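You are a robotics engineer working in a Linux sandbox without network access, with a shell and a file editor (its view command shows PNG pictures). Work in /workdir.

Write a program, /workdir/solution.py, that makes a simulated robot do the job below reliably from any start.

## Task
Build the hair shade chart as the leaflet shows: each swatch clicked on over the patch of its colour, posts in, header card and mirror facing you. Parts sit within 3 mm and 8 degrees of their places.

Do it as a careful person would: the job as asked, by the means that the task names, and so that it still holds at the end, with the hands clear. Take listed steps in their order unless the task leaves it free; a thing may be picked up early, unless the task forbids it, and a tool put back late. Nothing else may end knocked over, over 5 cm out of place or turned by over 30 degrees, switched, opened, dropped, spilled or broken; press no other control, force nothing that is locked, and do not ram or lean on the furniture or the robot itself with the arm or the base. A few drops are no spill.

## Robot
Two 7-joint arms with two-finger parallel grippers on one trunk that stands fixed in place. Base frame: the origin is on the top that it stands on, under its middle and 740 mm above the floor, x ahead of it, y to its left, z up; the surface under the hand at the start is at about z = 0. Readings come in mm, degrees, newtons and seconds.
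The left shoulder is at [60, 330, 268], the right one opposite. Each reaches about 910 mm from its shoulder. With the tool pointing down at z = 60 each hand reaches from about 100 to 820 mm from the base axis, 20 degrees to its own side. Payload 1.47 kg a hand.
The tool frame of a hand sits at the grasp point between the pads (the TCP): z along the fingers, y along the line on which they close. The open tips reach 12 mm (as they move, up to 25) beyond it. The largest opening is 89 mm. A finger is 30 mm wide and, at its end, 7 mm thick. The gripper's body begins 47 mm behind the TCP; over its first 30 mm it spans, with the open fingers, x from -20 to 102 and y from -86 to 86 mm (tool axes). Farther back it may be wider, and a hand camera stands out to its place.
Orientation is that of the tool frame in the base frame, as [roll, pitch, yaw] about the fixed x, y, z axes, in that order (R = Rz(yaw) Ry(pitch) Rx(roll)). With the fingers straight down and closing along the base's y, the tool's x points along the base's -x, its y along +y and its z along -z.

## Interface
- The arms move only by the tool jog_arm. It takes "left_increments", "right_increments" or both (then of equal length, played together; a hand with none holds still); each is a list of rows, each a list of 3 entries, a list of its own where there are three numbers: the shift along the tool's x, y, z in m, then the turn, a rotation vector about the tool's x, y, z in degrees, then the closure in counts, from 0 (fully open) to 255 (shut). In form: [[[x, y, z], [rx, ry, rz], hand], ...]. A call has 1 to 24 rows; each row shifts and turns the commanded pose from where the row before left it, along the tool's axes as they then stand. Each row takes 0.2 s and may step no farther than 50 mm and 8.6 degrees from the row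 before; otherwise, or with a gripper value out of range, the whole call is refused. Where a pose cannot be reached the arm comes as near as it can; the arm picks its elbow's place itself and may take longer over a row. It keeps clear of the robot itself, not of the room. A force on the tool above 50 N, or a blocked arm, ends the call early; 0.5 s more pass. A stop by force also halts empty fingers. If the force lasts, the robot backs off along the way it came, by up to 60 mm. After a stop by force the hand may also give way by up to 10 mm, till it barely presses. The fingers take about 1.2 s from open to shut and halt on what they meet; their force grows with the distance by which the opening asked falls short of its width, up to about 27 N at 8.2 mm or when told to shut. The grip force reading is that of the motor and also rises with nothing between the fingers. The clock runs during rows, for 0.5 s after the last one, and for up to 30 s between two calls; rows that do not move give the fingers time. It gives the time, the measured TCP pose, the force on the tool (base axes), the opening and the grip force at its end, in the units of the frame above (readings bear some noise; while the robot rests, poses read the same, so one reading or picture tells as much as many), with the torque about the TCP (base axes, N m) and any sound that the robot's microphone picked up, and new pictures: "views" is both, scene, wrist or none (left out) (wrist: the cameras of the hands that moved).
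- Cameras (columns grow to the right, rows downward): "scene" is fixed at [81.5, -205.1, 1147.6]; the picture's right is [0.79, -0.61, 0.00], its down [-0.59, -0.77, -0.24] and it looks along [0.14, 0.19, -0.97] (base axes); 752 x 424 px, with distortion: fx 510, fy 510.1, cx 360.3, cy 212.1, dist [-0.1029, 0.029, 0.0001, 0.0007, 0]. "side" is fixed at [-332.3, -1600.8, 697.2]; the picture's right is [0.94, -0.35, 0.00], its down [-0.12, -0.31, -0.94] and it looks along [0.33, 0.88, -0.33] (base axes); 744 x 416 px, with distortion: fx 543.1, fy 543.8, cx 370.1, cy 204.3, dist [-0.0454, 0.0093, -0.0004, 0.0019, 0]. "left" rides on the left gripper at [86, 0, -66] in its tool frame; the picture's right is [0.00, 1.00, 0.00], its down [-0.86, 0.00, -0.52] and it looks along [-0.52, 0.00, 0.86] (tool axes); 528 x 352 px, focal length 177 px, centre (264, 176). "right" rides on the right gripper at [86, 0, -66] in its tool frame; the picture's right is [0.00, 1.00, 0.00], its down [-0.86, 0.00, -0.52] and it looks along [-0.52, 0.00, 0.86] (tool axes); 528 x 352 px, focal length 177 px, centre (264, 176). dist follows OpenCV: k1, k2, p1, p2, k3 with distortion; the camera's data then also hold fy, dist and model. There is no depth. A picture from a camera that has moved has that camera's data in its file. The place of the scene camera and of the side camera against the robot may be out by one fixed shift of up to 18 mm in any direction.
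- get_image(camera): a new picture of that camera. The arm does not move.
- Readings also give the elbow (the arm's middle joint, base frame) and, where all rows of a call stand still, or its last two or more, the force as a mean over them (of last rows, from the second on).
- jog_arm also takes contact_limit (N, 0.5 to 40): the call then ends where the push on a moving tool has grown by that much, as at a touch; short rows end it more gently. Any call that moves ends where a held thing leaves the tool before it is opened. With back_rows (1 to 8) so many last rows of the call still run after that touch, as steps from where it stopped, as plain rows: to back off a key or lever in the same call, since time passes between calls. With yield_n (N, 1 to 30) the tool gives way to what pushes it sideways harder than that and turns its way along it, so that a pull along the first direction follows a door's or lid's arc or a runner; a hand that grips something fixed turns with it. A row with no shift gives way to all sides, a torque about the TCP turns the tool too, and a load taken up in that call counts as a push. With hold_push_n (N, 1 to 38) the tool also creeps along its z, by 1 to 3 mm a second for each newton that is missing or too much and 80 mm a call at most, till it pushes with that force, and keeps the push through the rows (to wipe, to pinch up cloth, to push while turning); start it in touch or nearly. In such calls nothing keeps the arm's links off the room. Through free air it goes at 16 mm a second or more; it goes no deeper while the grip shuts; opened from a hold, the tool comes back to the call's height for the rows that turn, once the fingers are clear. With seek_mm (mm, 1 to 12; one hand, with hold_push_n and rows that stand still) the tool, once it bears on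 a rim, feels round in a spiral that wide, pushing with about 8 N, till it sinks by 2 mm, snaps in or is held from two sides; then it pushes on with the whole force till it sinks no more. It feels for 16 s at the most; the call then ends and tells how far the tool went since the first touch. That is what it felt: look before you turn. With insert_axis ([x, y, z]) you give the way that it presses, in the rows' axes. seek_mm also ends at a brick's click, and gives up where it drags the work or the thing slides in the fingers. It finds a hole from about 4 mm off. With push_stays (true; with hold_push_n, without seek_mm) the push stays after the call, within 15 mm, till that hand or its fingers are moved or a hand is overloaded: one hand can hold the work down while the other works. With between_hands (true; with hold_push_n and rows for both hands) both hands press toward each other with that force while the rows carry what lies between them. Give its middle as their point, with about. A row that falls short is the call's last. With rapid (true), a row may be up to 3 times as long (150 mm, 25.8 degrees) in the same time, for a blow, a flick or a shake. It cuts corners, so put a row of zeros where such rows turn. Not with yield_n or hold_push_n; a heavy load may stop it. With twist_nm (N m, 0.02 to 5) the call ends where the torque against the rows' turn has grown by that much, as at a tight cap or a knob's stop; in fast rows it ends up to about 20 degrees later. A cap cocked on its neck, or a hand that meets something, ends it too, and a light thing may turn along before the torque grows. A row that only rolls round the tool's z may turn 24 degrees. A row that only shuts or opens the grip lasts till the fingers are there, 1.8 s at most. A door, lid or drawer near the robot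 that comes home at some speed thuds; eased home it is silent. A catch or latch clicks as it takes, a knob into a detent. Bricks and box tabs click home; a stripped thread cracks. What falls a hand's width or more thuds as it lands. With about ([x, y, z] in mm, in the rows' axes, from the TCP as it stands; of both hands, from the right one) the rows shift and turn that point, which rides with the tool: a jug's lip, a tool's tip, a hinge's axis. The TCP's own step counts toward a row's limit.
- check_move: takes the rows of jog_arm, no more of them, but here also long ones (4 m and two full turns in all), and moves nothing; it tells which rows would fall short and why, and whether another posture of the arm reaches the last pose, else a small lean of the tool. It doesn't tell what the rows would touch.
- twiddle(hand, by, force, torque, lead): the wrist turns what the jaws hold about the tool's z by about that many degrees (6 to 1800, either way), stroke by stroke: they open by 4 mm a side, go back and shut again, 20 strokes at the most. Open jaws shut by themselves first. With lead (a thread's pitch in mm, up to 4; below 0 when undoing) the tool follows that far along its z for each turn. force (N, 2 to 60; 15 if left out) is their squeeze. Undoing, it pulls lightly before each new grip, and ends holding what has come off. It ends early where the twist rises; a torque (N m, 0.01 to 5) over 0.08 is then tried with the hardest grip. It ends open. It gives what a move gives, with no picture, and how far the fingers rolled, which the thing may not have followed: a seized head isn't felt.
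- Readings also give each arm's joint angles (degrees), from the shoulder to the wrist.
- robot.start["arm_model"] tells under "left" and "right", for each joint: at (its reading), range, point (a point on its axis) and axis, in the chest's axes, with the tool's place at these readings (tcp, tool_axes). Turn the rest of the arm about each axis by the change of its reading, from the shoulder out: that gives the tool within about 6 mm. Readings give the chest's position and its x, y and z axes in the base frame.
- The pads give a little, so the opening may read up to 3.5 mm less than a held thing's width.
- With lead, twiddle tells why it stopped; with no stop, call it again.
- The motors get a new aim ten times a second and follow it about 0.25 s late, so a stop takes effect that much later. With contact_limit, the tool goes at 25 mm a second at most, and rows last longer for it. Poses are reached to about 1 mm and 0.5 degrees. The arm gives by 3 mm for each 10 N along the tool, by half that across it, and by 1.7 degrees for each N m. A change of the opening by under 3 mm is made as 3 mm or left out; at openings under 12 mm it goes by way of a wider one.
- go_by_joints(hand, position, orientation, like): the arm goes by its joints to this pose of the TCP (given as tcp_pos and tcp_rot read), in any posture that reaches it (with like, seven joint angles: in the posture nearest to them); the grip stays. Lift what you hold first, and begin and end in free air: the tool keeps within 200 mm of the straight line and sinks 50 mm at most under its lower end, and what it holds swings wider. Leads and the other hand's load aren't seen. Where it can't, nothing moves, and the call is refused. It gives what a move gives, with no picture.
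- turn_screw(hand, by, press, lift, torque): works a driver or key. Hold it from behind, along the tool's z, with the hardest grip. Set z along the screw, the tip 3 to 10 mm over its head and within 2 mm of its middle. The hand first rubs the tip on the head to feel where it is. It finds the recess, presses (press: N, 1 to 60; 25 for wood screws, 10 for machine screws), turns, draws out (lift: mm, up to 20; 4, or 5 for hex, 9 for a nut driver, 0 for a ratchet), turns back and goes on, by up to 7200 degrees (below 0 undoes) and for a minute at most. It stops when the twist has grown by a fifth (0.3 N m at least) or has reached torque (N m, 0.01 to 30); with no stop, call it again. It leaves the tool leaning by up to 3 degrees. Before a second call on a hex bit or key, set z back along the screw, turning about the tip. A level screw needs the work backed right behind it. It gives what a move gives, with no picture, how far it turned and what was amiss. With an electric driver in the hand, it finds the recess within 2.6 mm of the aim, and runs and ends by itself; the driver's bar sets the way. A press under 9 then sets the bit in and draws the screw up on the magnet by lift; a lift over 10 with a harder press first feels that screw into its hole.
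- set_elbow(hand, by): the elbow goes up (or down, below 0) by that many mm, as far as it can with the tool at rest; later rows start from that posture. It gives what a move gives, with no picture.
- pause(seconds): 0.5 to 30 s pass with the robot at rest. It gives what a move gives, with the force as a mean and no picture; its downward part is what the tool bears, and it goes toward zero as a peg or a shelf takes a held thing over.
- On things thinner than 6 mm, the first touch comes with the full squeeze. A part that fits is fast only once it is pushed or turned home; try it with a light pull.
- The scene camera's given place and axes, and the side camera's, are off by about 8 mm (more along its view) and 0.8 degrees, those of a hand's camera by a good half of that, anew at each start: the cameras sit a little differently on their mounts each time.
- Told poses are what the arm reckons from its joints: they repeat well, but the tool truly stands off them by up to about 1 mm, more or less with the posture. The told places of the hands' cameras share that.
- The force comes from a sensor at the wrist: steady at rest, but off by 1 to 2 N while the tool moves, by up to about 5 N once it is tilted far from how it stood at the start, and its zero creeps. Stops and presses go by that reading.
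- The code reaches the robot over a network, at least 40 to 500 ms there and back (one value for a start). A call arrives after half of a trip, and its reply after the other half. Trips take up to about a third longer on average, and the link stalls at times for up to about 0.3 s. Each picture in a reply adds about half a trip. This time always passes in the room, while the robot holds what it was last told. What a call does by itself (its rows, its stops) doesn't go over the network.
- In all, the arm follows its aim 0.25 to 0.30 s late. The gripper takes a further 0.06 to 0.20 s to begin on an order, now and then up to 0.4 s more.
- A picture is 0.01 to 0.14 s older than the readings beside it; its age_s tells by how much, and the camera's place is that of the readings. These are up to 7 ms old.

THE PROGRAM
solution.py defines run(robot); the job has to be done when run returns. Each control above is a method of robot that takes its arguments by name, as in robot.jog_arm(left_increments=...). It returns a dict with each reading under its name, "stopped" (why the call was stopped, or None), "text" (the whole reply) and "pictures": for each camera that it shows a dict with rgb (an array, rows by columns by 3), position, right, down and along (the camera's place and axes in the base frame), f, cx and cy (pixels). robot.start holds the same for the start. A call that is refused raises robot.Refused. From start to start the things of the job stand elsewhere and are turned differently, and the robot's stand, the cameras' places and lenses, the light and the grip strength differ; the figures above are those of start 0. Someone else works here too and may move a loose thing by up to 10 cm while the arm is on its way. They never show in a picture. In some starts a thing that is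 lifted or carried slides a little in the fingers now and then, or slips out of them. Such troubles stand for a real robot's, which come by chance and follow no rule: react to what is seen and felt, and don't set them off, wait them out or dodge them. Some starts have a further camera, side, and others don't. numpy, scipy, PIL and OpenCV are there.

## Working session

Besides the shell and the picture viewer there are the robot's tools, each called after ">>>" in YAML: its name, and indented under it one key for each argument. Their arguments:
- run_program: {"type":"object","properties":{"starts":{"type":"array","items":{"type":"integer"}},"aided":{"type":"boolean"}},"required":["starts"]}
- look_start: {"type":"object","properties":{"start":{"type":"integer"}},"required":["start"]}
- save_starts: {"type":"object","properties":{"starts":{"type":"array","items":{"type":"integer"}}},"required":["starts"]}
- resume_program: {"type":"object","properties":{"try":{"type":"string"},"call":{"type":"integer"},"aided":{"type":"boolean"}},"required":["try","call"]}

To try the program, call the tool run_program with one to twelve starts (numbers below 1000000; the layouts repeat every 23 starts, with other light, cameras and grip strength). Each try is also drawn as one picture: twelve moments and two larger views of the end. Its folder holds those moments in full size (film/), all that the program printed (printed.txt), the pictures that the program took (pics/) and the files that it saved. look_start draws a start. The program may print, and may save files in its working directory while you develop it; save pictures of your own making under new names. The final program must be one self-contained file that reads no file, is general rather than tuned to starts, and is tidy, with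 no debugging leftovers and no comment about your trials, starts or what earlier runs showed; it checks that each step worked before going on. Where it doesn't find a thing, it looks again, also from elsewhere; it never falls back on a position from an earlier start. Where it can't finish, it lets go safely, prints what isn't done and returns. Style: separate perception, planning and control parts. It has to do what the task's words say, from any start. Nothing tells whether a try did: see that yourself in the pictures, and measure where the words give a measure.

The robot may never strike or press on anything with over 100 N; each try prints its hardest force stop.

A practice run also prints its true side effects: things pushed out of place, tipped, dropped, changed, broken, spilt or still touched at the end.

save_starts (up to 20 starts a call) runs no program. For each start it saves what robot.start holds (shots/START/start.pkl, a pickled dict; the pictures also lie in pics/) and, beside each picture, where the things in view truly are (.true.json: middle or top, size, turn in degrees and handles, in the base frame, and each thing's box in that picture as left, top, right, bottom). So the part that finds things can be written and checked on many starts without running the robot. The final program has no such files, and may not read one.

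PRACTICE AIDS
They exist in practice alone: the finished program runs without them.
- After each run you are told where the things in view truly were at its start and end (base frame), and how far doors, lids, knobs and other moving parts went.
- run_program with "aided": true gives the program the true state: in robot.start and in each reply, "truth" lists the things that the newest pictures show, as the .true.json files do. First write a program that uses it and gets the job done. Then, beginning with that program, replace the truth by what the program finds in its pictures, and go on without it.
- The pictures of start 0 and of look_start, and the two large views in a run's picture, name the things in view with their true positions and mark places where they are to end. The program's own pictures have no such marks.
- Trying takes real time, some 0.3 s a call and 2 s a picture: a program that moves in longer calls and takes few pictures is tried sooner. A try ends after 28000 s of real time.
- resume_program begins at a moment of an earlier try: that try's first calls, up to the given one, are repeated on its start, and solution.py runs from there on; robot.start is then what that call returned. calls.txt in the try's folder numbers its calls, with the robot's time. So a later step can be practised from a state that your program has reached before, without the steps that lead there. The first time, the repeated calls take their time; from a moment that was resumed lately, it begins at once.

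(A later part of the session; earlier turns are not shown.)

```bash
cd /workdir && cat src/d_xfind.py src/e_planning.py src/f_planner.py
```

```text
# ---- finding the things ------------------------------------------------------

# For each kind of part: its name, the heights at which it is sought, and the turns that leave its outline much the same.
KINDS = {SWATCH: ('swatch', (8,), (0, 180)), POST: ('post', (30, 60, 90), (0, 45, 90, 135)),
         MIRROR: ('mirror', (6, 55, 70, 85), (0, 180))}
LABEL_SPOTS = grid(np.linspace(-9, 9, 7), (-9, -6, 6, 9), [18])
HAIR_SPOTS = grid((-4, 0, 4), np.linspace(-44, -22, 6), [12])
PATCH_SPOTS = grid((-18, -15, 15, 18), np.linspace(-8, 8, 5), [BOARD_TOP])
PRINT_SPOTS = grid(np.linspace(-70, 70, 57), [-2.5], np.linspace(30, 76, 16))


def best_turn(solid, pose, pictures, turns, *settings, **options):
    """Refine a pose from several turns about the solid's middle; gives the best pose and its share of edges met."""
    middle = shift(*carry(pose, solid.middle))
    return max((refine(solid, middle @ turn(z=yaw) @ inverse(middle) @ pose, pictures, *settings, **options) for yaw in turns),
               key=lambda fit: fit[1])


def calibrate(board, pictures):
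    """The mounting error of one hand's camera, the board's pose as it sees it, and the share of edges met."""
    numbers, met = fit_edges(BOARD, pictures, lambda numbers, picture:
                             inverse(picture.told @ twist(numbers[:6])) @ board @ flat(*numbers[6:]),
                             (4, 4, 4, 0.5, 0.5, 0.5, 8, 8, 3), (8, 6, *ROUGH))
    return twist(numbers[:6]), board @ flat(*numbers[6:]), met


def find_board(world, pictures):
    """The board's rough pose; None if it does not show."""
    pose = Area(world, pictures, [], 8).search(BOARD, [10], range(0, 180, 5), 1)[0][1]
    own = max(([picture for picture in pictures if picture.side == side] for side in ('left', 'right')), key=len)
    poses = [refine(BOARD, pose @ turn(z=yaw), pictures, reaches=(8, 6, 4, 3))[0] for yaw in (0, 180)]
    _, pose, met = max((calibrate(pose, own) for pose in poses), key=lambda fit: fit[2])
    return pose if met > 0.7 else None


def find_large(world, pictures, solid, heights):
    """The pose of a large thing; None if it does not show."""
    pose = Area(world, pictures, world.things, 6).search(solid, heights, range(0, 360, 5), 1)[0][1]
    pose, met = best_turn(solid, pose, pictures, (0, 180), (20, 20, 0, 0, 0, 8), (10, 8, 6, *ROUGH), others=world.things)
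    return pose if met > 0.5 else None


def find_card(rack, pictures):
    """The pose of the card that stands or leans in the rack; None if it does not show."""
    slot = rack @ shift(z=4)
    pose, met = max((refine(CARD, slot @ shift(y=aside) @ turn(x=lean), pictures, (4, 2, 0, 4, 0, 1), frame=slot)
                     for aside, lean in grid((-2, 2), (-6, -3, 0, 3, 6))), key=lambda fit: fit[1])
    return max((pose, pose @ turn(z=180)), key=lambda pose: print_evidence(pose, pictures)) if met > 0.5 else None


def print_evidence(card, pictures):
    """Above zero if the face of the card that is at the front in a pose shows print, below if it is blank."""
    contrasts = []
    for picture in pictures:
        pixels = picture.project(carry(card, PRINT_SPOTS))
        shown = picture.shows(pixels)
        if shown.mean() > 0.7 and unit(carry(inverse(card), picture.eye) - CARD.middle)[1] < -0.4:
            contrasts.append(np.ptp(np.percentile(picture.sample(picture.look, pixels[shown][None])[0, :, 0], (10, 90))))
    return np.median(contrasts) - 0.3 if contrasts else 0.0


def find_parts(world, pictures, wanted, around=None):
    """Loose parts that are not yet known, at most so many of each solid, anywhere or around a place."""
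    area, candidates, found = Area(world, pictures, world.things, 3, around), [], []
    for solid, count in wanted.items():
        name, heights, turns = KINDS[solid]
        for score, pose in area.search(solid, heights, range(0, 45 if solid is POST else 360, 15), count + 3):
            pose, met = best_turn(solid, pose, pictures, turns, (6, 6, 0, 0, 0, 15), ROUGH[2:], others=world.things)
            if score > 0.55 and met > 0.6:
                candidates.append((score + 2 * met, Thing(name, solid, pose)))
    for _, part in sorted(candidates, key=lambda candidate: -candidate[0]):
        middle = carry(part.pose, part.solid.middle * [1, 1, 0.1])
        free = all(other.solid.gap(carry(inverse(other.pose), middle)) > 8 for other in found + world.things)
        if free and sum(other.solid is part.solid for other in found) < wanted[part.solid]:
            found.append(part)
    return found


def find_clutter(world, pictures):
    """Boxes, a little taller than a post, around whatever else stands on the table."""
    area = Area(world, pictures, world.things, 4)
    mean, least = area.layer(10)
    count, labels = cv2.connectedComponents(grow(grow((mean > 0.6) & (least > 0.4), -3), 3).astype(np.uint8))
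    outlines = [cv2.convexHull(area.places[labels == label].astype(np.float32))[:, 0] for label in range(1, count)]
    return [Thing('clutter', Solid(Piece([(x, y, z) for x, y in outline for z in (0, POST_HEIGHT + 2)], None)), np.eye(4))
            for outline in outlines]


def colour_at(points, pictures):
    """The usual look of a patch of points, against that of the table."""
    looks = []
    for picture in sorted(pictures, key=lambda picture: np.linalg.norm(picture.eye - points[0])):
        pixels = picture.project(points)
        if picture.shows(pixels).all():
            looks.append(np.median(picture.sample(picture.look, pixels[None])[0], 0) - picture.table)
    return np.median(looks[:7], 0) if looks else np.zeros(3)


def swatch_colour(pose, pictures):
    return (colour_at(carry(pose, LABEL_SPOTS), pictures) + colour_at(carry(pose, HAIR_SPOTS), pictures)) / 2


def pair_colours(first, second):
    """For each of the first colours, the number of its match among the second."""
    first, second = [(colours - np.mean(colours, 0)) / np.std(colours, 0) * [0.6, 1, 1] for colours in (first, second)]
    return linear_sum_assignment(cdist(first, second, 'sqeuclidean'))[1]


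def identify(lost, found, pictures):
    """Pairs of a lost part and the pose of its match among some found ones."""
    costs = np.array([[1e6 * (part.solid is not other.solid) + np.linalg.norm(part.pose[:3, 3] - other.pose[:3, 3]) / 2000
                       + (np.linalg.norm((part.colour - swatch_colour(other.pose, pictures)) * [0.3, 1, 1]) if part.solid is SWATCH else 0)
                       for other in found] for part in lost])
    return [(lost[row], found[column].pose) for row, column in zip(*linear_sum_assignment(costs)) if costs[row, column] < 1e6]


def register(world, picture, *held):
    """Correct the place of a picture's camera by the board in it; gives the correction."""
    board = world.board.pose
    seen, _ = refine(BOARD, board, [picture], (1.5, 1.5, 0.3, 0.1, 0.1, 0.3), ROUGH[2:], board, [*world.besides(world.board), *held])
    correction = board @ inverse(seen)
    picture.pose = correction @ picture.pose
    return correction


def fit_in_hand(solid, pose, tool, pictures):
    """The pose of a held part and the share of edges met.  Only two cameras can tell how it has slid."""
    pads = tool @ shift(z=15)
    if len(pictures) == 1:
        return refine(solid, pose, pictures, (1, 0.5, 0.1, 0.1, 0.1, 0.5), ROUGH[2:], pads)
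    starts = [pads @ shift(z=slide) @ turn(y=swing) @ inverse(pads) @ pose for slide, swing in grid((0, 5, 10), (0, -6, 6))]
    return max((refine(solid, start, pictures, (4, 0.5, 4, 0.5, 5, 1), ROUGH, pads) for start in starts), key=lambda fit: fit[1])


def sits(world, part, pictures):
    """Whether registered pictures show a part where it was put.  One alone cannot tell its height."""
    others = [thing for thing in world.besides(part, world.board) if any(thing.hides(picture.eye, part.corners).any() for picture in pictures)]
    spread = (2, 2, 2 if len(pictures) > 1 else 0.2, 1, 1, 2)
    pose, met = refine(part.solid, part.pose, pictures, spread, ROUGH[1:], part.pose, others)
    distance, angle = apart(pose, part.pose)
    return met > 0.4 and distance < 2.5 and angle < 5


# =============================================================================
# Planning
# =============================================================================

CAMERA_MOUNT = shift(86, 0, -66) @ turn(y=-31.1) @ turn(z=90)  # the hand's camera in the tool frame
DOWN = turn(y=180)  # fingers down, closing along y
GAZE = turn(y=-18) @ DOWN @ turn(z=90)  # a camera that has what lies below it clear of the fingers
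OPEN = 88.8
ELBOWS = (0, -35, 35, -70, 70)  # angles of the third joint that are tried
FOLDS = ((-45, 0, 125, 0, 100), (-15, 0, 105, 0, 90), (-40, 0, 90, 0, 100))  # joints 2 to 6 of an arm held high
MAST = np.concatenate([beads(*capsule) for capsule in MAST_CAPSULES])


@dataclass(eq=False)
class Viewpoint:
    arm: 'Arm'
    posture: np.ndarray
    camera: np.ndarray


class Arm:
    """The joints and the body of one arm.  Postures are given as rows of seven angles."""

    def __init__(self, side, start):
        model = start['arm_model'][side]
        chest = shift(*start['chest position'])
        chest[:3, :3] = np.array(start['chest axes']).T
        self.side, self.rest, self.limits = side, np.array(model['at']), np.array(model['range'])
        self.points, self.axes = carry(chest, model['point']), unit(np.array(model['axis']) @ chest[:3, :3].T)
        self.tcp = shift(*model['tcp'])
        self.tcp[:3, :3] = Rotation.from_matrix(np.array(model['tool_axes']).T).as_matrix()
        self.tcp = chest @ self.tcp
        self.spins = np.zeros((7, 4, 4))
        for spin, point, axis in zip(self.spins, self.points, self.axes):
            spin[:3, :3] = np.cross(np.eye(3), axis)
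            spin[:3, 3] = np.cross(point, axis)
        self.foot, self.sense = self.points[0] * [1, 1, 0], np.sign(self.axes[0, 2])
        upright = self.frames(np.zeros((1, 7)))[0]
        spheres, links = [], []
        for link, *capsule in ARM_CAPSULES:
            for *centre, radius in beads(*capsule):
                spheres.append([*carry(inverse(upright[link]), self.foot + np.multiply(centre, [1, self.sense, 1])), radius])
                links.append(link)
        self.spheres, self.links = np.array(spheres), np.array(links)
        self.posture, self.opening, self.load = self.rest, OPEN, None  # kept up to date by the control

    def frames(self, postures):
        """How each link has moved from the posture of the arm's model."""
        angles = np.radians(postures - self.rest)[..., None, None]
        steps = np.eye(4) + np.sin(angles) * self.spins + (1 - np.cos(angles)) * (self.spins @ self.spins)
        frames = [np.broadcast_to(np.eye(4), steps[:, 0].shape)]
        for joint in range(7):
            frames.append(frames[-1] @ steps[:, joint])
        return np.stack(frames, 1)

    def tool(self, postures):
        return self.frames(postures)[:, -1] @ self.tcp

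    def body(self, postures, opening, load=None):
        """Centres, radii and link numbers of the spheres of the arm, the hand and its load (link 8)."""
        hand = hand_spheres(opening)
        load = np.zeros((0, 4)) if load is None else load
        carried = np.r_[hand, load]
        centres = np.r_[self.spheres[:, :3], carry(self.tcp, carried[:, :3])]
        links = np.r_[self.links, np.full(len(hand), 7), np.full(len(load), 8)]
        frames = self.frames(postures)
        moved = [centres[links == link] @ frames[:, min(link, 7), :3, :3].swapaxes(1, 2) + frames[:, min(link, 7), None, :3, 3]
                 for link in range(9)]
        return np.concatenate(moved, 1), np.r_[self.spheres[:, 3], carried[:, 3]], links

    def spheres_now(self, first, last):
        """The larger spheres (x, y, z, radius) of some links of the arm as it stands."""
        centres, radii, links = self.body(self.posture[None], self.opening, self.load)
        return np.c_[centres[0], radii][(links >= first) & (links <= last) & ((radii > 5) | (links == 8))]

    def seeds(self, poses, elbow):
        """Postures with the elbow up from which to search for these tool poses."""
        wrist = poses[:, :3, 3] - 250 * poses[:, :3, 2] - self.foot
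        postures = np.tile([0.0, 0, 0, 110, 0, 70, 0], (len(poses), 1))
        postures[:, 0], postures[:, 2] = self.sense * np.degrees(np.arctan2(wrist[:, 1], wrist[:, 0])) - 0.7 * elbow, elbow
        across = np.einsum('nij,ni->nj', self.tool(postures)[:, :3, :3], poses[:, :3, 0])
        roll = np.sign(self.axes[6] @ self.tcp[:3, 2])
        postures[:, 6] = roll * np.degrees(np.arctan2(across[:, 1], across[:, 0]))
        return postures

    def solve(self, poses, seeds):
        """Postures for tool poses with the third joint as in the seeds, and which of them are good."""
        postures, errors = np.array(seeds, float), np.full(len(poses), np.inf)
        for _ in range(30):
            busy = np.flatnonzero(errors > 0.1)
            if not len(busy):
                break
            frames = self.frames(postures[busy])
            tool, goal = frames[:, -1] @ self.tcp, poses[busy]
            axes = (frames[:, :7, :3, :3] @ self.axes[:, :, None])[..., 0]
            points = (frames[:, :7, :3, :3] @ self.points[:, :, None])[..., 0] + frames[:, :7, :3, 3]
            effect = np.concatenate([np.cross(axes, tool[:, None, :3, 3] - points), 250 * axes], -1)
            effect[:, 2] = 0
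            miss = np.c_[goal[:, :3, 3] - tool[:, :3, 3], 125 * np.cross(tool[:, :3, :3], goal[:, :3, :3], axis=1).sum(2)]
            errors[busy] = np.linalg.norm((goal - tool)[:, :3] * [100, 100, 100, 1], axis=(1, 2))
            step = np.degrees(effect @ np.linalg.solve(effect.swapaxes(1, 2) @ effect + 100 * np.eye(6), miss[..., None]))[..., 0]
            postures[busy] += step * 25 / np.maximum(np.abs(step).max(1, keepdims=True), 25)
        postures[:, 6] = (postures[:, 6] + 180) % 360 - 180
        return postures, (errors < 1) & (self.slack(postures) > 10)

    def slack(self, postures):
        """How many degrees the nearest joint limit is away."""
        return np.minimum(postures - self.limits[:, 0], self.limits[:, 1] - postures).min(-1)


class Planner:
    """Finds postures and ways that keep the arms clear of the room and of each other."""

    MARGIN = 12.0  # what a hand or its load keeps free in passing

    def __init__(self, world, arms):
        self.world, self.arms = world, arms
        self.trunk = np.concatenate([MAST] + [beads(arm.foot, arm.foot + [0, 0, 120], 64) for arm in arms])

    def other(self, arm):
        return self.arms[arm is self.arms[0]]

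    def clearance(self, arm, postures, opening, load=None, touched=(), alone=False):
        """The least free distance in each posture.

        The fingers and the load may come near the touched things, if any, and then
        near the table too.  When alone, the other arm counts as parked away.
        """
        centres, radii, links = arm.body(postures, opening, load)
        fine = (links == 8) | (radii < 6)
        radii = radii + np.where(links < 7, 10, np.where(fine, 0, 3))
        moving, inner, outer = links >= 3, links <= 2, links >= 5
        gaps = [self.world.gap(centres[:, chosen].reshape(-1, 3), ignore, not ignore).reshape(len(postures), -1) - radii[chosen]
                for chosen, ignore in ((fine, touched), (moving & ~fine, ()))]
        other = self.other(arm)
        fixed = np.r_[self.trunk, other.spheres_now(0, 1), other.spheres_now(2, 0 if alone else 8) + [0, 0, 0, 15]]
        to_fixed = (cdist(centres[:, moving].reshape(-1, 3), fixed[:, :3]) - fixed[:, 3]).min(1)
        gaps.append(to_fixed.reshape(len(postures), -1) - radii[moving] - np.where(links[moving] == 8, 0, 6))
        to_own = np.linalg.norm(centres[:, outer, None] - centres[:, None, inner], axis=-1) - radii[inner]
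        gaps.append(to_own.min(2) - radii[outer] + 8)
        return np.concatenate(gaps, 1).min(1)

    def free_postures(self, arm, poses):
        """For each pose of the open hand the plainest posture in free air, and which poses have one."""
        found, done = np.zeros((len(poses), 7)), np.zeros(len(poses), bool)
        near = np.linalg.norm(poses[:, :3, 3] - 150 * poses[:, :3, 2] - arm.points[1], axis=1) < 800
        for elbow in ELBOWS:
            left = np.flatnonzero(near & ~done)
            postures, good = arm.solve(poses[left], arm.seeds(poses[left], elbow))
            if good.any():
                good[good] = self.clearance(arm, postures[good], OPEN, alone=True) > self.MARGIN
            found[left[good]], done[left[good]] = postures[good], True
        return found, done

    @staticmethod
    def travel(first, second):
        return np.linalg.norm((first - second) * [1, 1, 0.7, 0.7, 0.4, 0.4, 0.3], axis=-1)

    def passable(self, arm, first, second):
        """Whether the straight way by the joints is clear; near its ends it need only get no tighter."""
        postures = np.linspace(first, second, int(self.travel(first, second)) + 3)
        clear = self.clearance(arm, postures, arm.opening, arm.load)
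        gone = np.r_[0, np.linalg.norm(np.diff(arm.tool(postures)[:, :3, 3], axis=0), axis=1).cumsum()]
        needed = np.minimum(self.MARGIN, np.minimum(clear[0] + 0.1 * gone, clear[-1] + 0.1 * (gone[-1] - gone)))
        return (clear > needed - 2).all()

    def route(self, arm, goal):
        """Postures that lead the arm to a goal, each within an easy step of the last; None if there are none."""
        if self.clearance(arm, goal[None], arm.opening, arm.load)[0] < -6:
            return None
        ends = np.array([arm.posture, goal])
        rises = np.repeat([shift(z=rise) for rise in (50, 110, 200, 300)], 2, axis=0)
        raised, good = arm.solve(rises @ np.tile(arm.tool(ends), (4, 1, 1)), np.tile(ends, (4, 1)))
        folded = [np.r_[turned, shape, ends[:, 6].mean()] for turned in np.linspace(*ends[:, 0], 3) for shape in FOLDS]
        stops = np.r_[raised[good], folded]
        stops = np.r_[ends, stops[self.clearance(arm, stops, arm.opening, arm.load) > self.MARGIN]]
        costs, tried = self.travel(stops[:, None], stops) + 20, {}
        while True:
            lengths, before = dijkstra(costs, indices=0, return_predecessors=True)
            if np.isinf(lengths[1]):
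                return None
            way = [1]
            while way[0]:
                way.insert(0, before[way[0]])
            for step in zip(way, way[1:]):
                if step not in tried:
                    tried[step] = self.passable(arm, *stops[list(step)])
                if not tried[step]:
                    costs[step] = costs[step[::-1]] = np.inf
                    break
            else:
                return [posture for step in zip(way, way[1:]) for posture in self.split(arm, *stops[list(step)])]

    def split(self, arm, first, second):
        """Halve a step until the tool stays near its straight line."""
        path = arm.tool(np.linspace(first, second, 9))[:, :3, 3]
        bulge = np.linalg.norm(path - np.linspace(path[0], path[-1], 9), axis=1).max()
        if bulge < 130 and path[:, 2].min() > path[[0, -1], 2].min() - 30:
            return [second]
        middle = (first + second) / 2
        return self.split(arm, first, middle) + self.split(arm, middle, second)

    def distances_between(self, idle, parkings, arm, postures):
        """How far the spheres of the idle arm, in each of some postures, stay from the other arm in all of its postures."""
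        busy, busy_radii, _ = arm.body(postures, OPEN, arm.load)
        centres, radii, links = idle.body(parkings, idle.opening)
        big, busy_big = (links >= 2) & (radii > 5), (busy_radii > 5) | (busy_radii < 1)
        gaps = cdist(centres[:, big].reshape(-1, 3), busy[:, busy_big].reshape(-1, 3)) - np.tile(busy_radii[busy_big], len(postures))
        return gaps.min(1).reshape(len(parkings), -1) - radii[big]

    def parkings(self, idle, arm, postures):
        """Resting postures for the idle arm, the best one first, that leave room for the other's postures."""
        parkings = np.array([np.r_[-idle.sense * turned, shape, 0] for turned in range(-30, 151, 20) for shape in FOLDS])
        parkings = parkings[self.clearance(idle, parkings, idle.opening, alone=True) > self.MARGIN]
        room = np.minimum(self.distances_between(idle, parkings, arm, postures), 220)
        crowding = 30 * np.log(np.exp(-room / 30).mean(1))
        return parkings[np.argsort(0.1 * self.travel(parkings, idle.posture) + crowding)]

    def viewpoints(self, cameras, arms):
        """The postures that bring the camera of one of the arms to some of these poses."""
        options = []
        for arm in arms:
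            postures, good = self.free_postures(arm, cameras @ inverse(CAMERA_MOUNT))
            options += [Viewpoint(arm, posture, camera) for posture, camera in zip(postures[good], cameras[good])]
        return options

    def high_viewpoints(self):
        """Views down on the table from above everything that stands on it."""
        places = grid(np.arange(-100, 800, 150), np.arange(-750, 751, 150))
        return self.viewpoints(np.array([flat(x, y, yaw) @ shift(z=420) @ GAZE for x, y in places[self.world.inside(places) > 60]
                                         for yaw in range(0, 360, 60)]), self.arms)

    def viewpoints_on(self, points, arms, distances, slants):
        """Views from all round that show most of some points, a little above the picture's middle."""
        cameras = [shift(*points.mean(0)) @ turn(z=yaw) @ turn(y=-slant) @ shift(z=distance) @ GAZE
                   for yaw, distance, slant in grid(range(0, 360, 30), distances, slants)]
        return [view for view in self.viewpoints(np.array(cameras), arms) if self.in_sight(view, points).mean() > 0.7]

    def in_sight(self, view, points):
        """Which points a viewpoint will show, clear of the fingers, the robot's body and the large things."""
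        seen = carry(inverse(view.camera), points)
        across, down = seen[:, :2].T / np.maximum(seen[:, 2], 1)
        centres, radii, links = view.arm.body(view.posture[None], OPEN)
        spheres = np.r_[np.c_[centres[0], radii][links < 7], self.other(view.arm).spheres_now(0, 1), MAST]
        eye = view.camera[:3, 3]
        framed = (np.abs(across) < 1.4) & (down > -0.92) & (down < 0.12)
        return framed & ~blocked(eye, unit(points - eye), spheres) & ~self.world.hides(eye, points)
```

```bash
cd /workdir && cat src/g_grips.py src/h_control.py
```

```text
# ---- gripping and carrying parts --------------------------------------------

class Grip:
    """A pinch on a part: at the origin of a frame, along its y, with the hand leaning about that line."""

    def __init__(self, frame, width, lean, cost, play=15):
        self.tool = frame @ turn(y=lean) @ DOWN @ shift(z=10 - finger_tip(width))
        self.width, self.way_out = width, frame[:3, 2]
        self.cost = cost + (lean / 12) ** 2
        self.opening, self.release = (max(width + play, 32), max(width + 8, 16)) if width else (0, 0)

    def hover(self, pose, rise=None):
        """The tool backed away from the part; by default until it is above all small things."""
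        tip = carry(pose @ self.tool, (0, 0, finger_tip(self.width)))
        way_out = pose[:3, :3] @ self.way_out
        return shift(*way_out * (max(60, (122 - tip[2]) / way_out[2]) if rise is None else rise)) @ pose @ self.tool


def grips(frame, width, leans, cost=0.0, play=15):
    """Pinches with the camera on either side."""
    return [Grip(frame @ turn(z=yaw), width, lean, cost, play) for yaw in (0, 180) for lean in leans]


def lowest_corner(lean):
    """Where the leaning fingers reach lowest, in the frame of their grip."""
    return carry(turn(y=lean), (15 * np.sign(lean), 0, -10))


def swatch_grips(leans, cost=0.0, play=15):
    """The head is held by its sides, with the fingertips just above its underside."""
    return [grip for lean in leans for grip in grips(shift(z=3 - lowest_corner(lean)[2]) @ turn(z=90), 26, [lean], cost, play)]


def touches(spot, cost):
    """The tips of the shut fingers on a spot."""
    return [Grip(shift(*spot) @ turn(z=yaw) @ shift(*-lowest_corner(lean)), 0, lean, cost)
            for lean in LEANS[:7] for yaw in range(0, 360, 45)]


LEANS = (0, 15, -15, 28, -28, 40, -40, 52)
GRIPS = {
    SWATCH: swatch_grips(LEANS) + swatch_grips(LEANS[:5], cost=8, play=8),
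    POST: grips(shift(z=72), 16, LEANS) + grips(shift(z=72) @ turn(z=90), 20, LEANS, cost=1),
    MIRROR: grips(shift(*DISC[:3, 3]) @ turn(z=90), 58, LEANS) + grips(DISC @ shift(z=10), 8, LEANS, cost=6),
    CARD: [grip for along in (0, -40, 40) for grip in grips(shift(along, 0, 66), 5, LEANS[:5], cost=abs(along) / 5)]}
PRESSES = touches((0, 0, 18), 0)  # on a swatch's head
DRAGS = PRESSES + touches((0, -36, 13), 4)  # on its head or on its hair
FEET = [(x, y, 6, 9) for x, y in grid((-8, 8), (-8, 8))]
FILLINGS = {SWATCH: beads((0, 0, 9), (0, -50, 9), 15),
            POST: np.r_[beads((0, 0, 30), (0, 0, 96), 13), FEET],
            MIRROR: np.r_[[(*DISC[:3, 3], 30), (0, 0, 28, 12)], FEET],
            CARD: np.concatenate([beads((-102, 0, z), (102, 0, z), 8) for z in (6, 42, 79)])}
LIFTS = {SWATCH: 52, POST: 52, MIRROR: 52, CARD: 105}  # how high above its place a part is carried


def load_of(solid, held):
    """Spheres in the tool frame that fill a part which sits in the hand with a pose."""
    return np.c_[carry(held, FILLINGS[solid][:, :3]), FILLINGS[solid][:, 3]]


@dataclass
class Reach:
    """How a hand comes down on a part and lifts it."""
    cost: float
    postures: np.ndarray  # from hovering (first) by the grip to the lifted part (last)


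@dataclass
class Transfer:
    cost: float
    arm: Arm
    grip: Grip
    goal: np.ndarray
    pick: Reach
    place: Reach


class Errand:
    """Plans how a part gets to its goal: directly, or by way of a stop where it is gripped anew."""

    EASY = 18.0  # a transfer that costs no more is taken as it is

    def __init__(self, planner, part, failed=()):
        self.planner, self.world, self.part, self.failed = planner, planner.world, part, list(failed)
        self.reaches = {}

    def reach(self, arm, grip, pose, opening):
        key = arm, grip, pose.tobytes(), opening
        if key not in self.reaches:
            self.reaches[key] = self.find_reach(arm, grip, pose, opening)
        return self.reaches[key]

    def find_reach(self, arm, grip, pose, opening):
        part, board = self.part, self.world.board
        top, bottom = grip.hover(pose), grip.hover(pose, 0)
        tools = np.array([shift(*share * (top - bottom)[:3, 3]) @ bottom for share in (1, 0.7, 0.45, 0.2, 0)]
                         + [shift(z=share * LIFTS[part.solid]) @ bottom for share in (0.5, 1)])
        corners = carry(pose, part.solid.corners)
        touched = [part, board] if corners[:, 2].min() > SOCKET_FLOOR - 2 else [part]
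        holders = touched + [thing for thing in self.world.things if thing.solid.gap(carry(inverse(thing.pose), corners)).min() < 4]
        load, best = load_of(part.solid, inverse(grip.tool)) if grip.width else None, None
        for elbow in ELBOWS:
            if best and best.cost <= abs(elbow) / 12:
                break
            postures, good = arm.solve(tools, arm.seeds(tools, elbow))
            if good.all() and np.ptp(postures, axis=0).max() < 60:
                clear = min(self.planner.clearance(arm, postures[:5], opening, None, touched, alone=True).min(),
                            self.planner.clearance(arm, postures[5:], grip.width, load, holders, alone=True).min() + 5)
                cost = abs(elbow) / 12 + 2 * max(0, 9 - clear) + 0.5 * max(0, 25 - arm.slack(postures).min())
                if clear > 1 and (not best or cost < best.cost):
                    best = Reach(cost, postures)
        return best

    def direct(self, start, goals, choices, limit=np.inf):
        """The cheapest transfer from a pose to one of some goals; None if there is none within a cost."""
        options = [(grip.cost + 6 * self.failed.count((arm, grip)) + np.linalg.norm(start[:3, 3] - arm.foot) / 400, arm, grip)
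                   for arm in self.planner.arms for grip in choices]
        best = None
        for cost, arm, grip in sorted(options, key=lambda option: option[0]):
            pick = cost < limit and self.reach(arm, grip, start, grip.opening)
            for goal in goals if pick and cost + pick.cost < limit else ():
                place = self.reach(arm, grip, goal, grip.release)
                total = cost + pick.cost + place.cost if place else np.inf
                if total < limit:
                    best, limit = Transfer(total, arm, grip, goal, pick, place), total
        return best

    def room_around(self, places):
        """The free distance around places on the table, the part itself aside."""
        points = np.c_[places[:, :2], np.full(len(places), 9)]
        robot = (cdist(points, self.planner.trunk[:, :3]) - self.planner.trunk[:, 3]).min(1)
        return np.min([self.world.gap(points, [self.part], table=False), self.world.inside(points), robot], 0)

    def free_stops(self):
        """Poses of the part with room all round, those near it and near the board first."""
        places = grid(*[np.arange(low, high, 30) for low, high in zip(self.world.outline.min(0), self.world.outline.max(0))])
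        room = np.minimum(self.room_around(places), cdist(places, [arm.foot[:2] for arm in self.planner.arms]).min(1) - 150)
        away = cdist(places, [self.part.pose[:2, 3], self.world.board.pose[:2, 3]]).sum(1)
        spots = []
        for index in np.argsort(away - 8 * np.minimum(room, 90)):
            if room[index] > 55 and all(np.linalg.norm(places[index] - spot) > 90 for spot in spots):
                spots.append(places[index])
        return [flat(*spot, heading(self.part.pose) + yaw) @ shift(*-self.part.solid.middle[:2])
                for spot in spots[:8] for yaw in (0, 45, -45, 90, -90, 135, -135, 180)]

    def drag_stops(self):
        """Poses to which a swatch can be dragged in a straight line, the roomiest first."""
        outline = carry(self.part.pose, grid((-13, 13), np.linspace(-62, 13, 6), [0]))
        room, stops = self.room_around(outline).min(), []
        for step in np.concatenate([circle(length, 16) for length in (30, 55, 80)]):
            rooms = [self.room_around(outline[:, :2] + share * step).min() for share in np.linspace(0.2, 1, 5)]
            if min(rooms) > min(room, 8):
                stops.append((np.linalg.norm(step) / 5 - rooms[-1], shift(*step) @ self.part.pose))
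        return [stop for _, stop in sorted(stops, key=lambda stop: stop[0])]

    def detour(self, best, stops, choices, goals=None):
        """A much cheaper transfer than the best so far, to a stop from where the part is easy to take to its goals, or just to take."""
        limit = best.cost - 5 if best else np.inf
        for stop in stops:
            if limit < self.EASY:
                break
            first = self.direct(self.part.pose, [stop], choices, limit)
            if first and self.direct(stop, goals or [stop], GRIPS[self.part.solid], self.EASY - 4):
                best, limit = first, first.cost - 5
        return best

    def plan(self, goals):
        """The next transfer of the part; None if it cannot be brought to any of the goals."""
        solid = self.part.solid
        best = self.direct(self.part.pose, goals, GRIPS[solid])
        if solid is not CARD:
            best = self.detour(best, self.free_stops(), GRIPS[solid], goals)
        if solid is SWATCH:
            best = self.detour(best, self.drag_stops(), DRAGS)
        return best


# =============================================================================
# Control
# =============================================================================


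class Trouble(Exception):
    """A step did not work out; what it was after may be tried again."""


class Hand:
    """Moves one arm and reads its sensors."""

    WIDTHS, COUNTS = (0, 4.8, 15.6, 26.4, 36.4, 54.4, 71.6, OPEN), (255, 240, 210, 180, 150, 100, 50, 0)

    def __init__(self, rig, arm):
        self.rig, self.arm, self.side = rig, arm, arm.side
        self.closure = 0
        self.camera_error = np.eye(4)
        self.aim = self.pose  # the pose that the arm was last told

    def reading(self, name):
        return np.array(self.rig.reply[f'{self.side}_{name}'], float)

    @property
    def pose(self):
        pose = shift(*self.reading('tcp_pos'))
        pose[:3, :3] = Rotation.from_euler('xyz', self.reading('tcp_rot'), degrees=True).as_matrix()
        return pose

    def go_by_joints(self, posture):
        """Go straight by the joints; tells whether the robot took the call."""
        goal = self.arm.tool(posture[None])[0]
        angles = Rotation.from_matrix(goal[:3, :3]).as_euler('xyz', degrees=True)
        try:
            stopped = self.rig.call('go_by_joints', hand=self.side, position=goal[:3, 3].tolist(),
                                    orientation=angles.tolist(), like=posture.tolist())['stopped']
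        except self.rig.robot.Refused:
            return False
        self.aim = self.pose if stopped else goal
        if stopped:
            raise Trouble(f'the {self.side} arm was stopped on its way')
        return True

    def go(self, posture):
        """Go to a posture.  Where the robot refuses, go part of the way, and the rest by rows; turn back if they fall short."""
        for share in (0.5, 0.5, None):
            if self.go_by_joints(posture):
                return
            if share:
                self.go_by_joints(self.arm.posture + share * (posture - self.arm.posture))
        start = self.aim
        steps = int(np.abs(posture - self.arm.posture).sum() / 3) + 2
        if not self.follow(self.arm.tool(np.linspace(self.arm.posture, posture, steps)[1:])):
            self.feel(start)
            raise Trouble(f'the {self.side} arm cannot get to where it should')

    def jog(self, steps, **options):
        """Play rows of jog_arm, each given as a shift and a rotation vector."""
        rows = [[(step[:3] / 1000).tolist(), step[3:].tolist(), self.closure] for step in steps]
        return self.rig.call('jog_arm', **{f'{self.side}_increments': rows}, **options)

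    def follow(self, poses, **options):
        """Go through poses that lie close together; tells whether the hand got to the last without being stopped."""
        steps = [untwist(inverse(before) @ after) for before, after in zip([self.aim, *poses], poses)]
        arrived = all(not self.jog(steps[first:first + 24], **options)['stopped'] for first in range(0, len(steps), 24))
        arrived = arrived and not any('out of reach' in key for key in self.rig.reply) and apart(self.pose, poses[-1])[0] < 5
        self.aim = poses[-1] if arrived else self.pose
        return arrived

    def feel(self, goal, stride=30.0, **options):
        """Go straight towards a pose; tells whether the hand got there."""
        step = untwist(inverse(self.aim) @ goal)
        count = int(max(np.linalg.norm(step[:3]) / stride, np.linalg.norm(step[3:]) / 6)) + 1
        return self.follow([self.aim @ twist(step * (done + 1) / count) for done in range(count)], **options)

    def move(self, goal, stride=30.0, **options):
        if not self.feel(goal, stride, **options):
            raise Trouble(f'the {self.side} hand was stopped')

    def press(self, force, **options):
        """Push straight down; gives the reply."""
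        reply = self.jog(np.zeros((8, 6)), hold_push_n=force, insert_axis=(-self.aim[2, :3]).tolist(), **options)
        self.aim = self.pose
        return reply

    def set_opening(self, width):
        closure = int(np.interp(width, self.WIDTHS, self.COUNTS))
        if closure != self.closure:
            self.closure = closure
            self.jog(np.zeros((1, 6)))

    def picture(self):
        shot = self.rig.robot.get_image(camera=self.side)['pictures'][self.side]
        return self.rig.picture(shot, self)


class Rig:
    """The robot: both hands, and the planner that keeps them clear."""

    def __init__(self, robot, world):
        self.robot, self.reply = robot, robot.start
        arms = [Arm(side, robot.start) for side in ('left', 'right')]
        self.hands = {arm: Hand(self, arm) for arm in arms}
        self.planner = Planner(world, arms)
        self.take(robot.start)

    def take(self, reply):
        self.reply = reply
        for arm, hand in self.hands.items():
            arm.posture, arm.opening = hand.reading('joint angles'), float(hand.reading('gripper_width'))
        return reply

    def call(self, name, **arguments):
        return self.take(getattr(self.robot, name)(**arguments))

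    def picture(self, shot, hand=None):
        """Make a picture from a shot of a hand's camera, or of a fixed one."""
        spheres = [arm.spheres_now(0, 6 if other is hand else 7) for arm, other in self.hands.items()]
        pieces = [carry(other.pose, corners) for arm, other in self.hands.items() for corners in hand_pieces(arm.opening)]
        return Picture(shot, hand and hand.side, np.concatenate([MAST, *spheres]), pieces,
                       hand.camera_error if hand else np.eye(4))

    def travel(self, arm, posture):
        """Bring an arm to a posture by a clear way; tells whether there was one."""
        route = self.planner.route(arm, posture)
        for stop in route or ():
            self.hands[arm].go(stop)
        return route is not None

    def make_room(self, arm, postures, room):
        """Park the other arm if it is near the way through some postures."""
        idle, stops = self.planner.other(arm), [arm.posture, *postures]
        way = np.concatenate([np.linspace(*ends, 5) for ends in zip(stops, stops[1:])])
        if idle.load is None and self.planner.distances_between(idle, idle.posture[None], arm, way).min() < room:
            any(self.travel(idle, parking) for parking in self.planner.parkings(idle, arm, way)[:4])

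    def bring(self, arm, posture, room=60):
        """Bring an arm to a posture, parking the other as needed."""
        for room in (room, np.inf):
            self.make_room(arm, [posture], room)
            if self.travel(arm, posture):
                return
        raise Trouble(f'there is no clear way for the {arm.side} arm')
```

```bash
cd /workdir && cat src/i_lookout.py src/j_job.py
```

```text
class Lookout:
    """Moves the hands' cameras about and keeps the world up to date."""

    def __init__(self, rig, world):
        self.rig, self.planner, self.world = rig, rig.planner, world

    def visit(self, view):
        """A picture from a viewpoint; None if it cannot be reached."""
        hand = self.rig.hands[view.arm]
        try:
            hand.set_opening(OPEN)
            self.rig.bring(view.arm, view.posture, room=120)
        except Trouble:
            return None
        return hand.picture()

    def scan(self, spots=None):
        """Pictures from on high until each spot, by default of the whole table, has been seen from two places."""
        if spots is None:
            spots = grid(np.arange(-150, 900, 35), np.arange(-850, 851, 35), [0])
            spots = spots[cdist(spots, [arm.foot for arm in self.planner.arms]).min(1) < 780]

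        def near(eye):
            return np.linalg.norm(spots[:, :2] - eye[:2], axis=1) < 430

        def gain(view):
            seen = sum((shown * (1 + (np.linalg.norm(eye - view.camera[:3, 3]) < 140)) for eye, shown in covered), 0)
            return (sights[view] * wanted * np.maximum(2 - seen, 0)).sum() - self.planner.travel(view.posture, view.arm.posture) / 20

        sights = {view: self.planner.in_sight(view, spots) & near(view.camera[:3, 3]) for view in self.planner.high_viewpoints()}
        pictures, covered = [], []
        while sights and len(pictures) < 14:
            wanted = self.world.inside(spots) > 10
            view = max(sights, key=gain)
            if gain(view) < 15:
                break
            del sights[view]
            picture = self.visit(view)
            if picture:
                self.world.widen(picture)
                pictures.append(picture)
                covered.append((picture.eye, picture.shows(picture.project(spots)) & near(picture.eye)))
        return pictures

    def look_at(self, points, count, arms=None, distances=(230, 300), slants=(15, 35)):
        """Pictures of some points from directions that differ as much as they can."""
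        def merit(view):
            novelty = min([apart(view.camera, picture.pose)[1] for picture in pictures] + [120])
            return novelty - self.planner.travel(view.posture, view.arm.posture) / 4 - view.camera[2, 3] / 10

        views, pictures = self.planner.viewpoints_on(points, arms or self.planner.arms, distances, slants), []
        for _ in range(count + 3):
            if views and len(pictures) < count:
                view = max(views, key=merit)
                views.remove(view)
                pictures += filter(None, [self.visit(view)])
        return pictures

    def calibrate(self, pictures):
        """Find how each camera sits on its hand, and correct the pictures and the board's pose."""
        board, steps = self.world.board, []
        for hand in self.rig.hands.values():
            own = [picture for picture in pictures if picture.side == hand.side]
            error, pose, met = calibrate(board.pose, own)
            if met > 0.7:
                hand.camera_error = error
                steps.append(untwist(inverse(board.pose) @ pose))
                for picture in own:
                    picture.mount(error)
        if steps:
            board.pose = board.pose @ twist(np.mean(steps, 0))

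    def find_furniture(self, pictures):
        """Start the world anew with the board, the leaflet, and the rack with the card."""
        world = self.world
        pose = find_board(world, pictures)
        if pose is None:
            raise Trouble('the board was not found')
        world.board = Thing('board', BOARD, pose)
        world.things = [world.board]
        self.calibrate(pictures)
        for name, solid, heights in (('leaflet', LEAFLET, (20, 100)), ('rack', RACK, (8,))):
            pose = find_large(world, pictures, solid, heights)
            if pose is None:
                raise Trouble(f'the {name} was not found')
            world.things.append(Thing(name, solid, pose))
        pose = find_card(pose, pictures)
        if pose is None:
            raise Trouble('the header card was not found')
        world.things.append(Thing('header card', CARD, pose))

    def survey(self):
        """Find everything on the table; gives the pictures that were taken."""
        world, start = self.world, self.rig.robot.start['pictures']
        pictures = [self.rig.picture(start[hand.side], hand) for hand in self.rig.hands.values()]
        for picture in pictures + [self.rig.picture(start['scene'])]:
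            world.widen(picture)
        for hand in self.rig.hands.values():
            hand.move(shift(z=max(0, world.TALLEST + 40 - hand.pose[2, 3])) @ hand.pose)
        for attempts_left in (2, 1, 0):
            pictures += self.scan()
            try:
                self.find_furniture(pictures)
            except Trouble:
                if attempts_left:
                    continue
                raise
            parts = find_parts(world, pictures, PART_COUNTS)
            if len(parts) == sum(PART_COUNTS.values()):
                break
        world.things += parts
        world.things += find_clutter(world, pictures)
        world.floor = 0
        spots = carry(world.board.pose, [(*patch, BOARD_TOP) for patch in PATCHES + POST_SOCKETS])
        for arm in self.planner.arms:
            pictures += self.look_at(spots, 3, [arm])
        self.calibrate(pictures)
        for part in parts:
            part.pose = refine(part.solid, part.pose, pictures, reaches=FINE, others=world.besides(part))[0]
            part.colour = swatch_colour(part.pose, pictures)
        return pictures

    def search(self, lost):
        """Find loose parts again, first around where they were last."""
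        world, lost = self.world, list(lost)
        world.things, world.floor = world.besides(*lost), POST_HEIGHT
        pictures, around = [], lost[0].pose[:3, 3] * [1, 1, 0]
        for attempt in range(3):
            pictures += self.scan() if attempt else self.look_at(around + grid((-70, 0, 70), (-70, 0, 70), [10]), 3, distances=(280, 350))
            lost += world.missed_in(pictures)
            world.things = world.besides(*lost)
            found = find_parts(world, pictures, Counter(part.solid for part in lost), None if attempt else around)
            if len(found) == len(lost):
                break
        for part, pose in identify(lost, found, pictures):
            part.pose, part.fitted = pose, False
            world.things.append(part)
        world.floor = 0

    def confirm(self, part, picture):
        """Check in a close picture that a part and its neighbours are still where they were, else find them."""
        others = self.world.besides(part)
        lost = self.world.missed_in([picture])
        if part.solid is CARD:
            pose, met = refine(CARD, part.pose, [picture], (2, 1, 0, 2, 0, 0.5), FINE, part.pose, others)
        else:
            pose, met = best_turn(part.solid, part.pose, [picture], (0, 90) if part.solid is POST else (0,), others=others)
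            lost += [part] * bool(met < 0.55 and part not in lost)
        if lost:
            self.search(lost)
            return False
        distance, angle = apart(pose, part.pose)
        part.pose = pose
        return distance < 6 and angle < 8

    def inspect(self, parts):
        """Look at fitted parts from several sides, and find again those that do not sit in their places."""
        pictures = self.look_at(np.concatenate([part.corners for part in parts]), 3, distances=(300, 380))
        for picture in pictures:
            register(self.world, picture)
        amiss = [part for part in parts if not sits(self.world, part, pictures)]
        for part in amiss:
            part.fitted = False
        if amiss:
            self.search(amiss)


class Fitter:
    """Picks parts up and fits them to the board."""

    TOUCH = 5.0  # the force in N that counts as meeting something

    def __init__(self, rig, world, lookout):
        self.rig, self.planner, self.world, self.lookout = rig, rig.planner, world, lookout
        self.hand = self.part = self.grip = None  # the hand at work, if any, and what it is after
        self.held = None  # the part's pose in the tool frame

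    # ---- handling

    def approach(self, part, transfer):
        """Bring the fingers down to a part; tells whether it was where the plan has it."""
        hand, grip = self.rig.hands[transfer.arm], transfer.grip
        self.rig.make_room(hand.arm, [transfer.pick.postures[0], transfer.place.postures[-1]], 100)
        hand.set_opening(grip.opening)
        self.rig.bring(hand.arm, transfer.pick.postures[0])
        if not part.fitted and not self.lookout.confirm(part, hand.picture()):
            return False
        self.hand, self.part, self.grip, self.held = hand, part, grip, inverse(grip.tool)
        hand.move(grip.hover(part.pose))
        hand.move(grip.hover(part.pose, 0 if grip.width else 4), contact_limit=self.TOUCH)
        return True

    def lift(self):
        hand, part = self.hand, self.part
        hand.set_opening(0)
        if abs(hand.arm.opening - self.grip.width) > 2.5:
            raise Trouble(f'the fingers did not close on the {part.name}')
        self.world.things.remove(part)
        hand.arm.load = load_of(part.solid, self.held)
        self.bring_part(shift(z=LIFTS[part.solid]) @ hand.aim @ self.held, stride=15)

    def holds(self):
        return self.hand.arm.load is not None and abs(self.hand.arm.opening - self.grip.width) < 2.5

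    def check_hold(self):
        self.part.pose = self.hand.pose @ self.held
        if not self.holds():
            raise Trouble(f'the {self.part.name} slipped out')

    def bring_part(self, pose, **options):
        """Move the held part straight to a pose; tells whether it got there untouched."""
        arrived = self.hand.feel(pose @ inverse(self.held), **options)
        self.check_hold()
        return arrived

    def set_down(self):
        """Lower the held part until it rests on something."""
        pose = self.hand.aim @ self.held
        self.bring_part(shift(z=-2 - carry(pose, self.part.solid.corners)[:, 2].min()) @ pose, contact_limit=3)

    def let_go(self):
        """Open the fingers and back away from the part."""
        hand, part, grip = self.hand, self.part, self.grip
        hand.set_opening(max(grip.release, hand.arm.opening))
        if part not in self.world.things:
            self.world.things.append(part)
        hand.arm.load = self.hand = None
        hand.feel(shift(*(grip.hover(part.pose) - grip.hover(part.pose, 0))[:3, 3]) @ hand.aim)

    def give_up(self, transfer):
        """After a trouble, put back what the hand holds and get it clear."""
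        if self.hand:
            self.part.pose = self.hand.pose @ self.held
            with suppress(Trouble):
                self.check_hold()
                self.bring_part(shift(z=max(0, transfer.goal[2, 3] + LIFTS[self.part.solid] - self.part.pose[2, 3])) @ self.part.pose)
                self.rig.bring(transfer.arm, transfer.pick.postures[-1])
            with suppress(Trouble):
                self.check_hold()
                self.set_down()
            self.let_go()

    def drag(self, part, goal):
        """Press on a swatch with the fingertips and draw it over the table."""
        hand = self.hand
        hand.feel(shift(z=-9) @ hand.aim, stride=2, contact_limit=3)
        hand.feel(shift(*(goal - part.pose)[:3, 3]) @ hand.aim, stride=4, hold_push_n=5, insert_axis=(-hand.aim[2, :3]).tolist())
        part.pose = hand.pose @ self.held
        self.let_go()
        self.lookout.search([part])

    # ---- sighting

    def post_watcher(self):
        """Bring the free hand to where its camera sees the held part from the side; None if it cannot get there."""
        busy, part = self.hand.arm, self.part
        arm, closing = self.planner.other(busy), self.hand.pose[:3, 1]
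        spots = carry(part.pose, part.solid.corners * [1, 1, 0.5])
        views = self.planner.viewpoints_on(spots, [arm], (200, 270, 340), (45, 60))

        def merit(view):
            sight = view.camera[:3, 3] - part.pose[:3, 3]
            return abs(unit(sight) @ closing) - np.linalg.norm(sight) / 800

        self.rig.hands[arm].set_opening(OPEN)
        for view in sorted(views, key=merit, reverse=True):
            room = self.planner.distances_between(arm, view.posture[None], busy, busy.posture[None]).min()
            if room > 45 and self.rig.travel(arm, view.posture):
                return self.rig.hands[arm]
        return None

    def sight(self, watcher=None):
        """Measure how the held part stands to the board; tells whether it showed well."""
        part, pictures = self.part, [hand.picture() for hand in (self.hand, watcher) if hand]
        tool = [register(self.world, picture, part) for picture in pictures][0] @ self.hand.pose
        pose, met = fit_in_hand(part.solid, tool @ inverse(self.grip.tool), tool, pictures)
        if met > 0.5:
            part.pose, self.held = pose, inverse(self.hand.pose) @ pose
        return met > 0.6

    # ---- fitting

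    def insert(self, goal, attempt):
        """Sight the part above its goal and make an attempt; look from two sides if one look fails."""
        watcher = None
        for number in range(3):
            if number or not self.sight():
                self.bring_part(shift(z=LIFTS[self.part.solid]) @ goal)
                watcher = watcher or self.post_watcher()
                self.sight(watcher)
            if attempt(goal):
                return
        raise Trouble(f'the {self.part.name} did not go into its place')

    def click_on(self, goal):
        """Press a swatch onto its peg; tells whether it went on."""
        self.bring_part(shift(z=PEG_HEIGHT + 2) @ goal, contact_limit=self.TOUCH)
        self.part.clicked = 'snap' in str(self.hand.press(24, seek_mm=4).get('heard'))
        self.check_hold()
        return self.part.clicked or self.part.pose[2, 3] < goal[2, 3] + 1.5

    def press_home(self, part):
        """Press with the shut fingers on a swatch that sits on its peg but was not heard to click."""
        transfer = Errand(self.planner, part).direct(part.pose, [part.pose], PRESSES)
        if transfer and self.approach(part, transfer):
            self.hand.press(30)
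            self.let_go()

    def plug_in(self, goal):
        """Lower the foot of a post or of the mirror into its socket; tells whether it went in."""
        self.bring_part(shift(z=BOARD_TOP - SOCKET_FLOOR + 8) @ goal, contact_limit=self.TOUCH)
        self.bring_part(shift(z=-3) @ goal, stride=3, contact_limit=3)
        return self.part.pose[2, 3] < goal[2, 3] + 4

    def lead_in(self, mouth, watcher):
        """Lead the card into the tops of the grooves, one corner after the other; tells whether it went freely."""
        def tipped(along, height, angle):
            return mouth @ shift(along - 108, 0, height) @ turn(y=-angle) @ shift(108)

        for height in (10, 5):
            self.bring_part(tipped(2.5, height, 4), stride=10)
            self.sight(watcher)
        unloaded = self.hand.reading('wrist_torque')
        for step in ((2.5, -4, 4), (2.5, -9, 4), (-3, -9, 4), (-3, -9, 1.2), (-3, -9, 0), (0, -12, 0), (0, -18, 0)):
            self.bring_part(tipped(*step), stride=4, contact_limit=3)
            if np.linalg.norm(self.hand.reading('wrist_torque') - unloaded) > 0.17:
                self.bring_part(shift(z=mouth[2, 3] + 20 - self.part.pose[2, 3]) @ self.part.pose, stride=10)
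                return False
        return True

    def slide_in(self, goal):
        """Bring the card down between the posts."""
        watcher = self.post_watcher()
        if not watcher:
            raise Trouble('no camera can be brought to face the header card')
        if not any(self.lead_in(goal @ shift(z=POST_HEIGHT - GROOVE_FLOOR), watcher) for _ in range(4)):
            raise Trouble('the header card did not go into the grooves')
        self.bring_part(shift(z=3) @ goal, stride=4, contact_limit=8)
        self.bring_part(shift(z=-1) @ goal, stride=2, contact_limit=2)

    def deliver(self, part, transfer, final):
        """Carry the held part to the goal of a transfer and leave it there."""
        self.rig.bring(transfer.arm, transfer.place.postures[-1])
        self.check_hold()
        if not final:
            self.set_down()
        elif part.solid is CARD:
            self.slide_in(transfer.goal)
        else:
            self.insert(transfer.goal, self.click_on if part.solid is SWATCH else self.plug_in)
        part.pose = transfer.goal
        self.let_go()
        if final:
            picture = self.rig.hands[transfer.arm].picture()
            register(self.world, picture)
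            if part.solid is not CARD and not sits(self.world, part, [picture]):
                raise Trouble(f'the {part.name} does not sit in its place')
            part.fitted = True
            if part.solid is SWATCH and not part.clicked:
                self.press_home(part)

    def fit(self, part, goals):
        """Bring a part to one of its goal poses, trying again after each trouble."""
        failed = []
        for _ in range(10):
            if part not in self.world.things:
                raise Trouble(f'the {part.name} is lost')
            transfer = Errand(self.planner, part, failed).plan(goals)
            if transfer is None:
                raise Trouble(f'no hand can bring the {part.name} to its place')
            try:
                if not self.approach(part, transfer):
                    continue
                if transfer.grip.width:
                    self.lift()
                    self.deliver(part, transfer, any(transfer.goal is goal for goal in goals))
                else:
                    self.drag(part, transfer.goal)
            except Trouble:
                failed.append((transfer.arm, transfer.grip))
                self.give_up(transfer)
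                if not part.fitted:
                    self.lookout.search([part])
            if part.fitted:
                return
        raise Trouble(f'the {part.name} could not be fitted')


# =============================================================================
# The job
# =============================================================================


def list_steps(world, pictures):
    """Each part with the poses in which it may end, in the leaflet's order."""
    board = world.board.pose
    swatches, posts, cards, mirrors = ([thing for thing in world.things if thing.solid is solid]
                                       for solid in (SWATCH, POST, CARD, MIRROR))
    patches = np.array([colour_at(carry(board, PATCH_SPOTS + [*patch, 0]), pictures) for patch in PATCHES])
    pegs = pair_colours(np.array([swatch.colour for swatch in swatches]), patches)
    steps = []
    for peg, swatch in sorted(zip(pegs, swatches), key=lambda pair: pair[0]):
        swatch.name = f'swatch for patch {peg + 1}'
        steps.append((swatch, [board @ shift(*PEGS[peg], BOARD_TOP)]))
    posts.sort(key=lambda post: carry(inverse(board), post.pose[:3, 3])[0])
    steps += [(post, [board @ shift(*socket, SOCKET_FLOOR) @ turn(z=yaw) for yaw in (0, 180)])
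              for post, socket in zip(posts, POST_SOCKETS)]
    steps += [(card, [board @ shift(0, POST_SOCKETS[0][1], SOCKET_FLOOR + GROOVE_FLOOR)]) for card in cards]
    return steps + [(mirror, [board @ shift(*MIRROR_SOCKET, SOCKET_FLOOR)]) for mirror in mirrors]


def run(robot):
    world = World()
    rig = Rig(robot, world)
    lookout = Lookout(rig, world)
    fitter = Fitter(rig, world, lookout)
    steps = list_steps(world, lookout.survey())
    for part, goals in steps:
        fitter.fit(part, goals)
    lookout.inspect([part for part, _ in steps])
```

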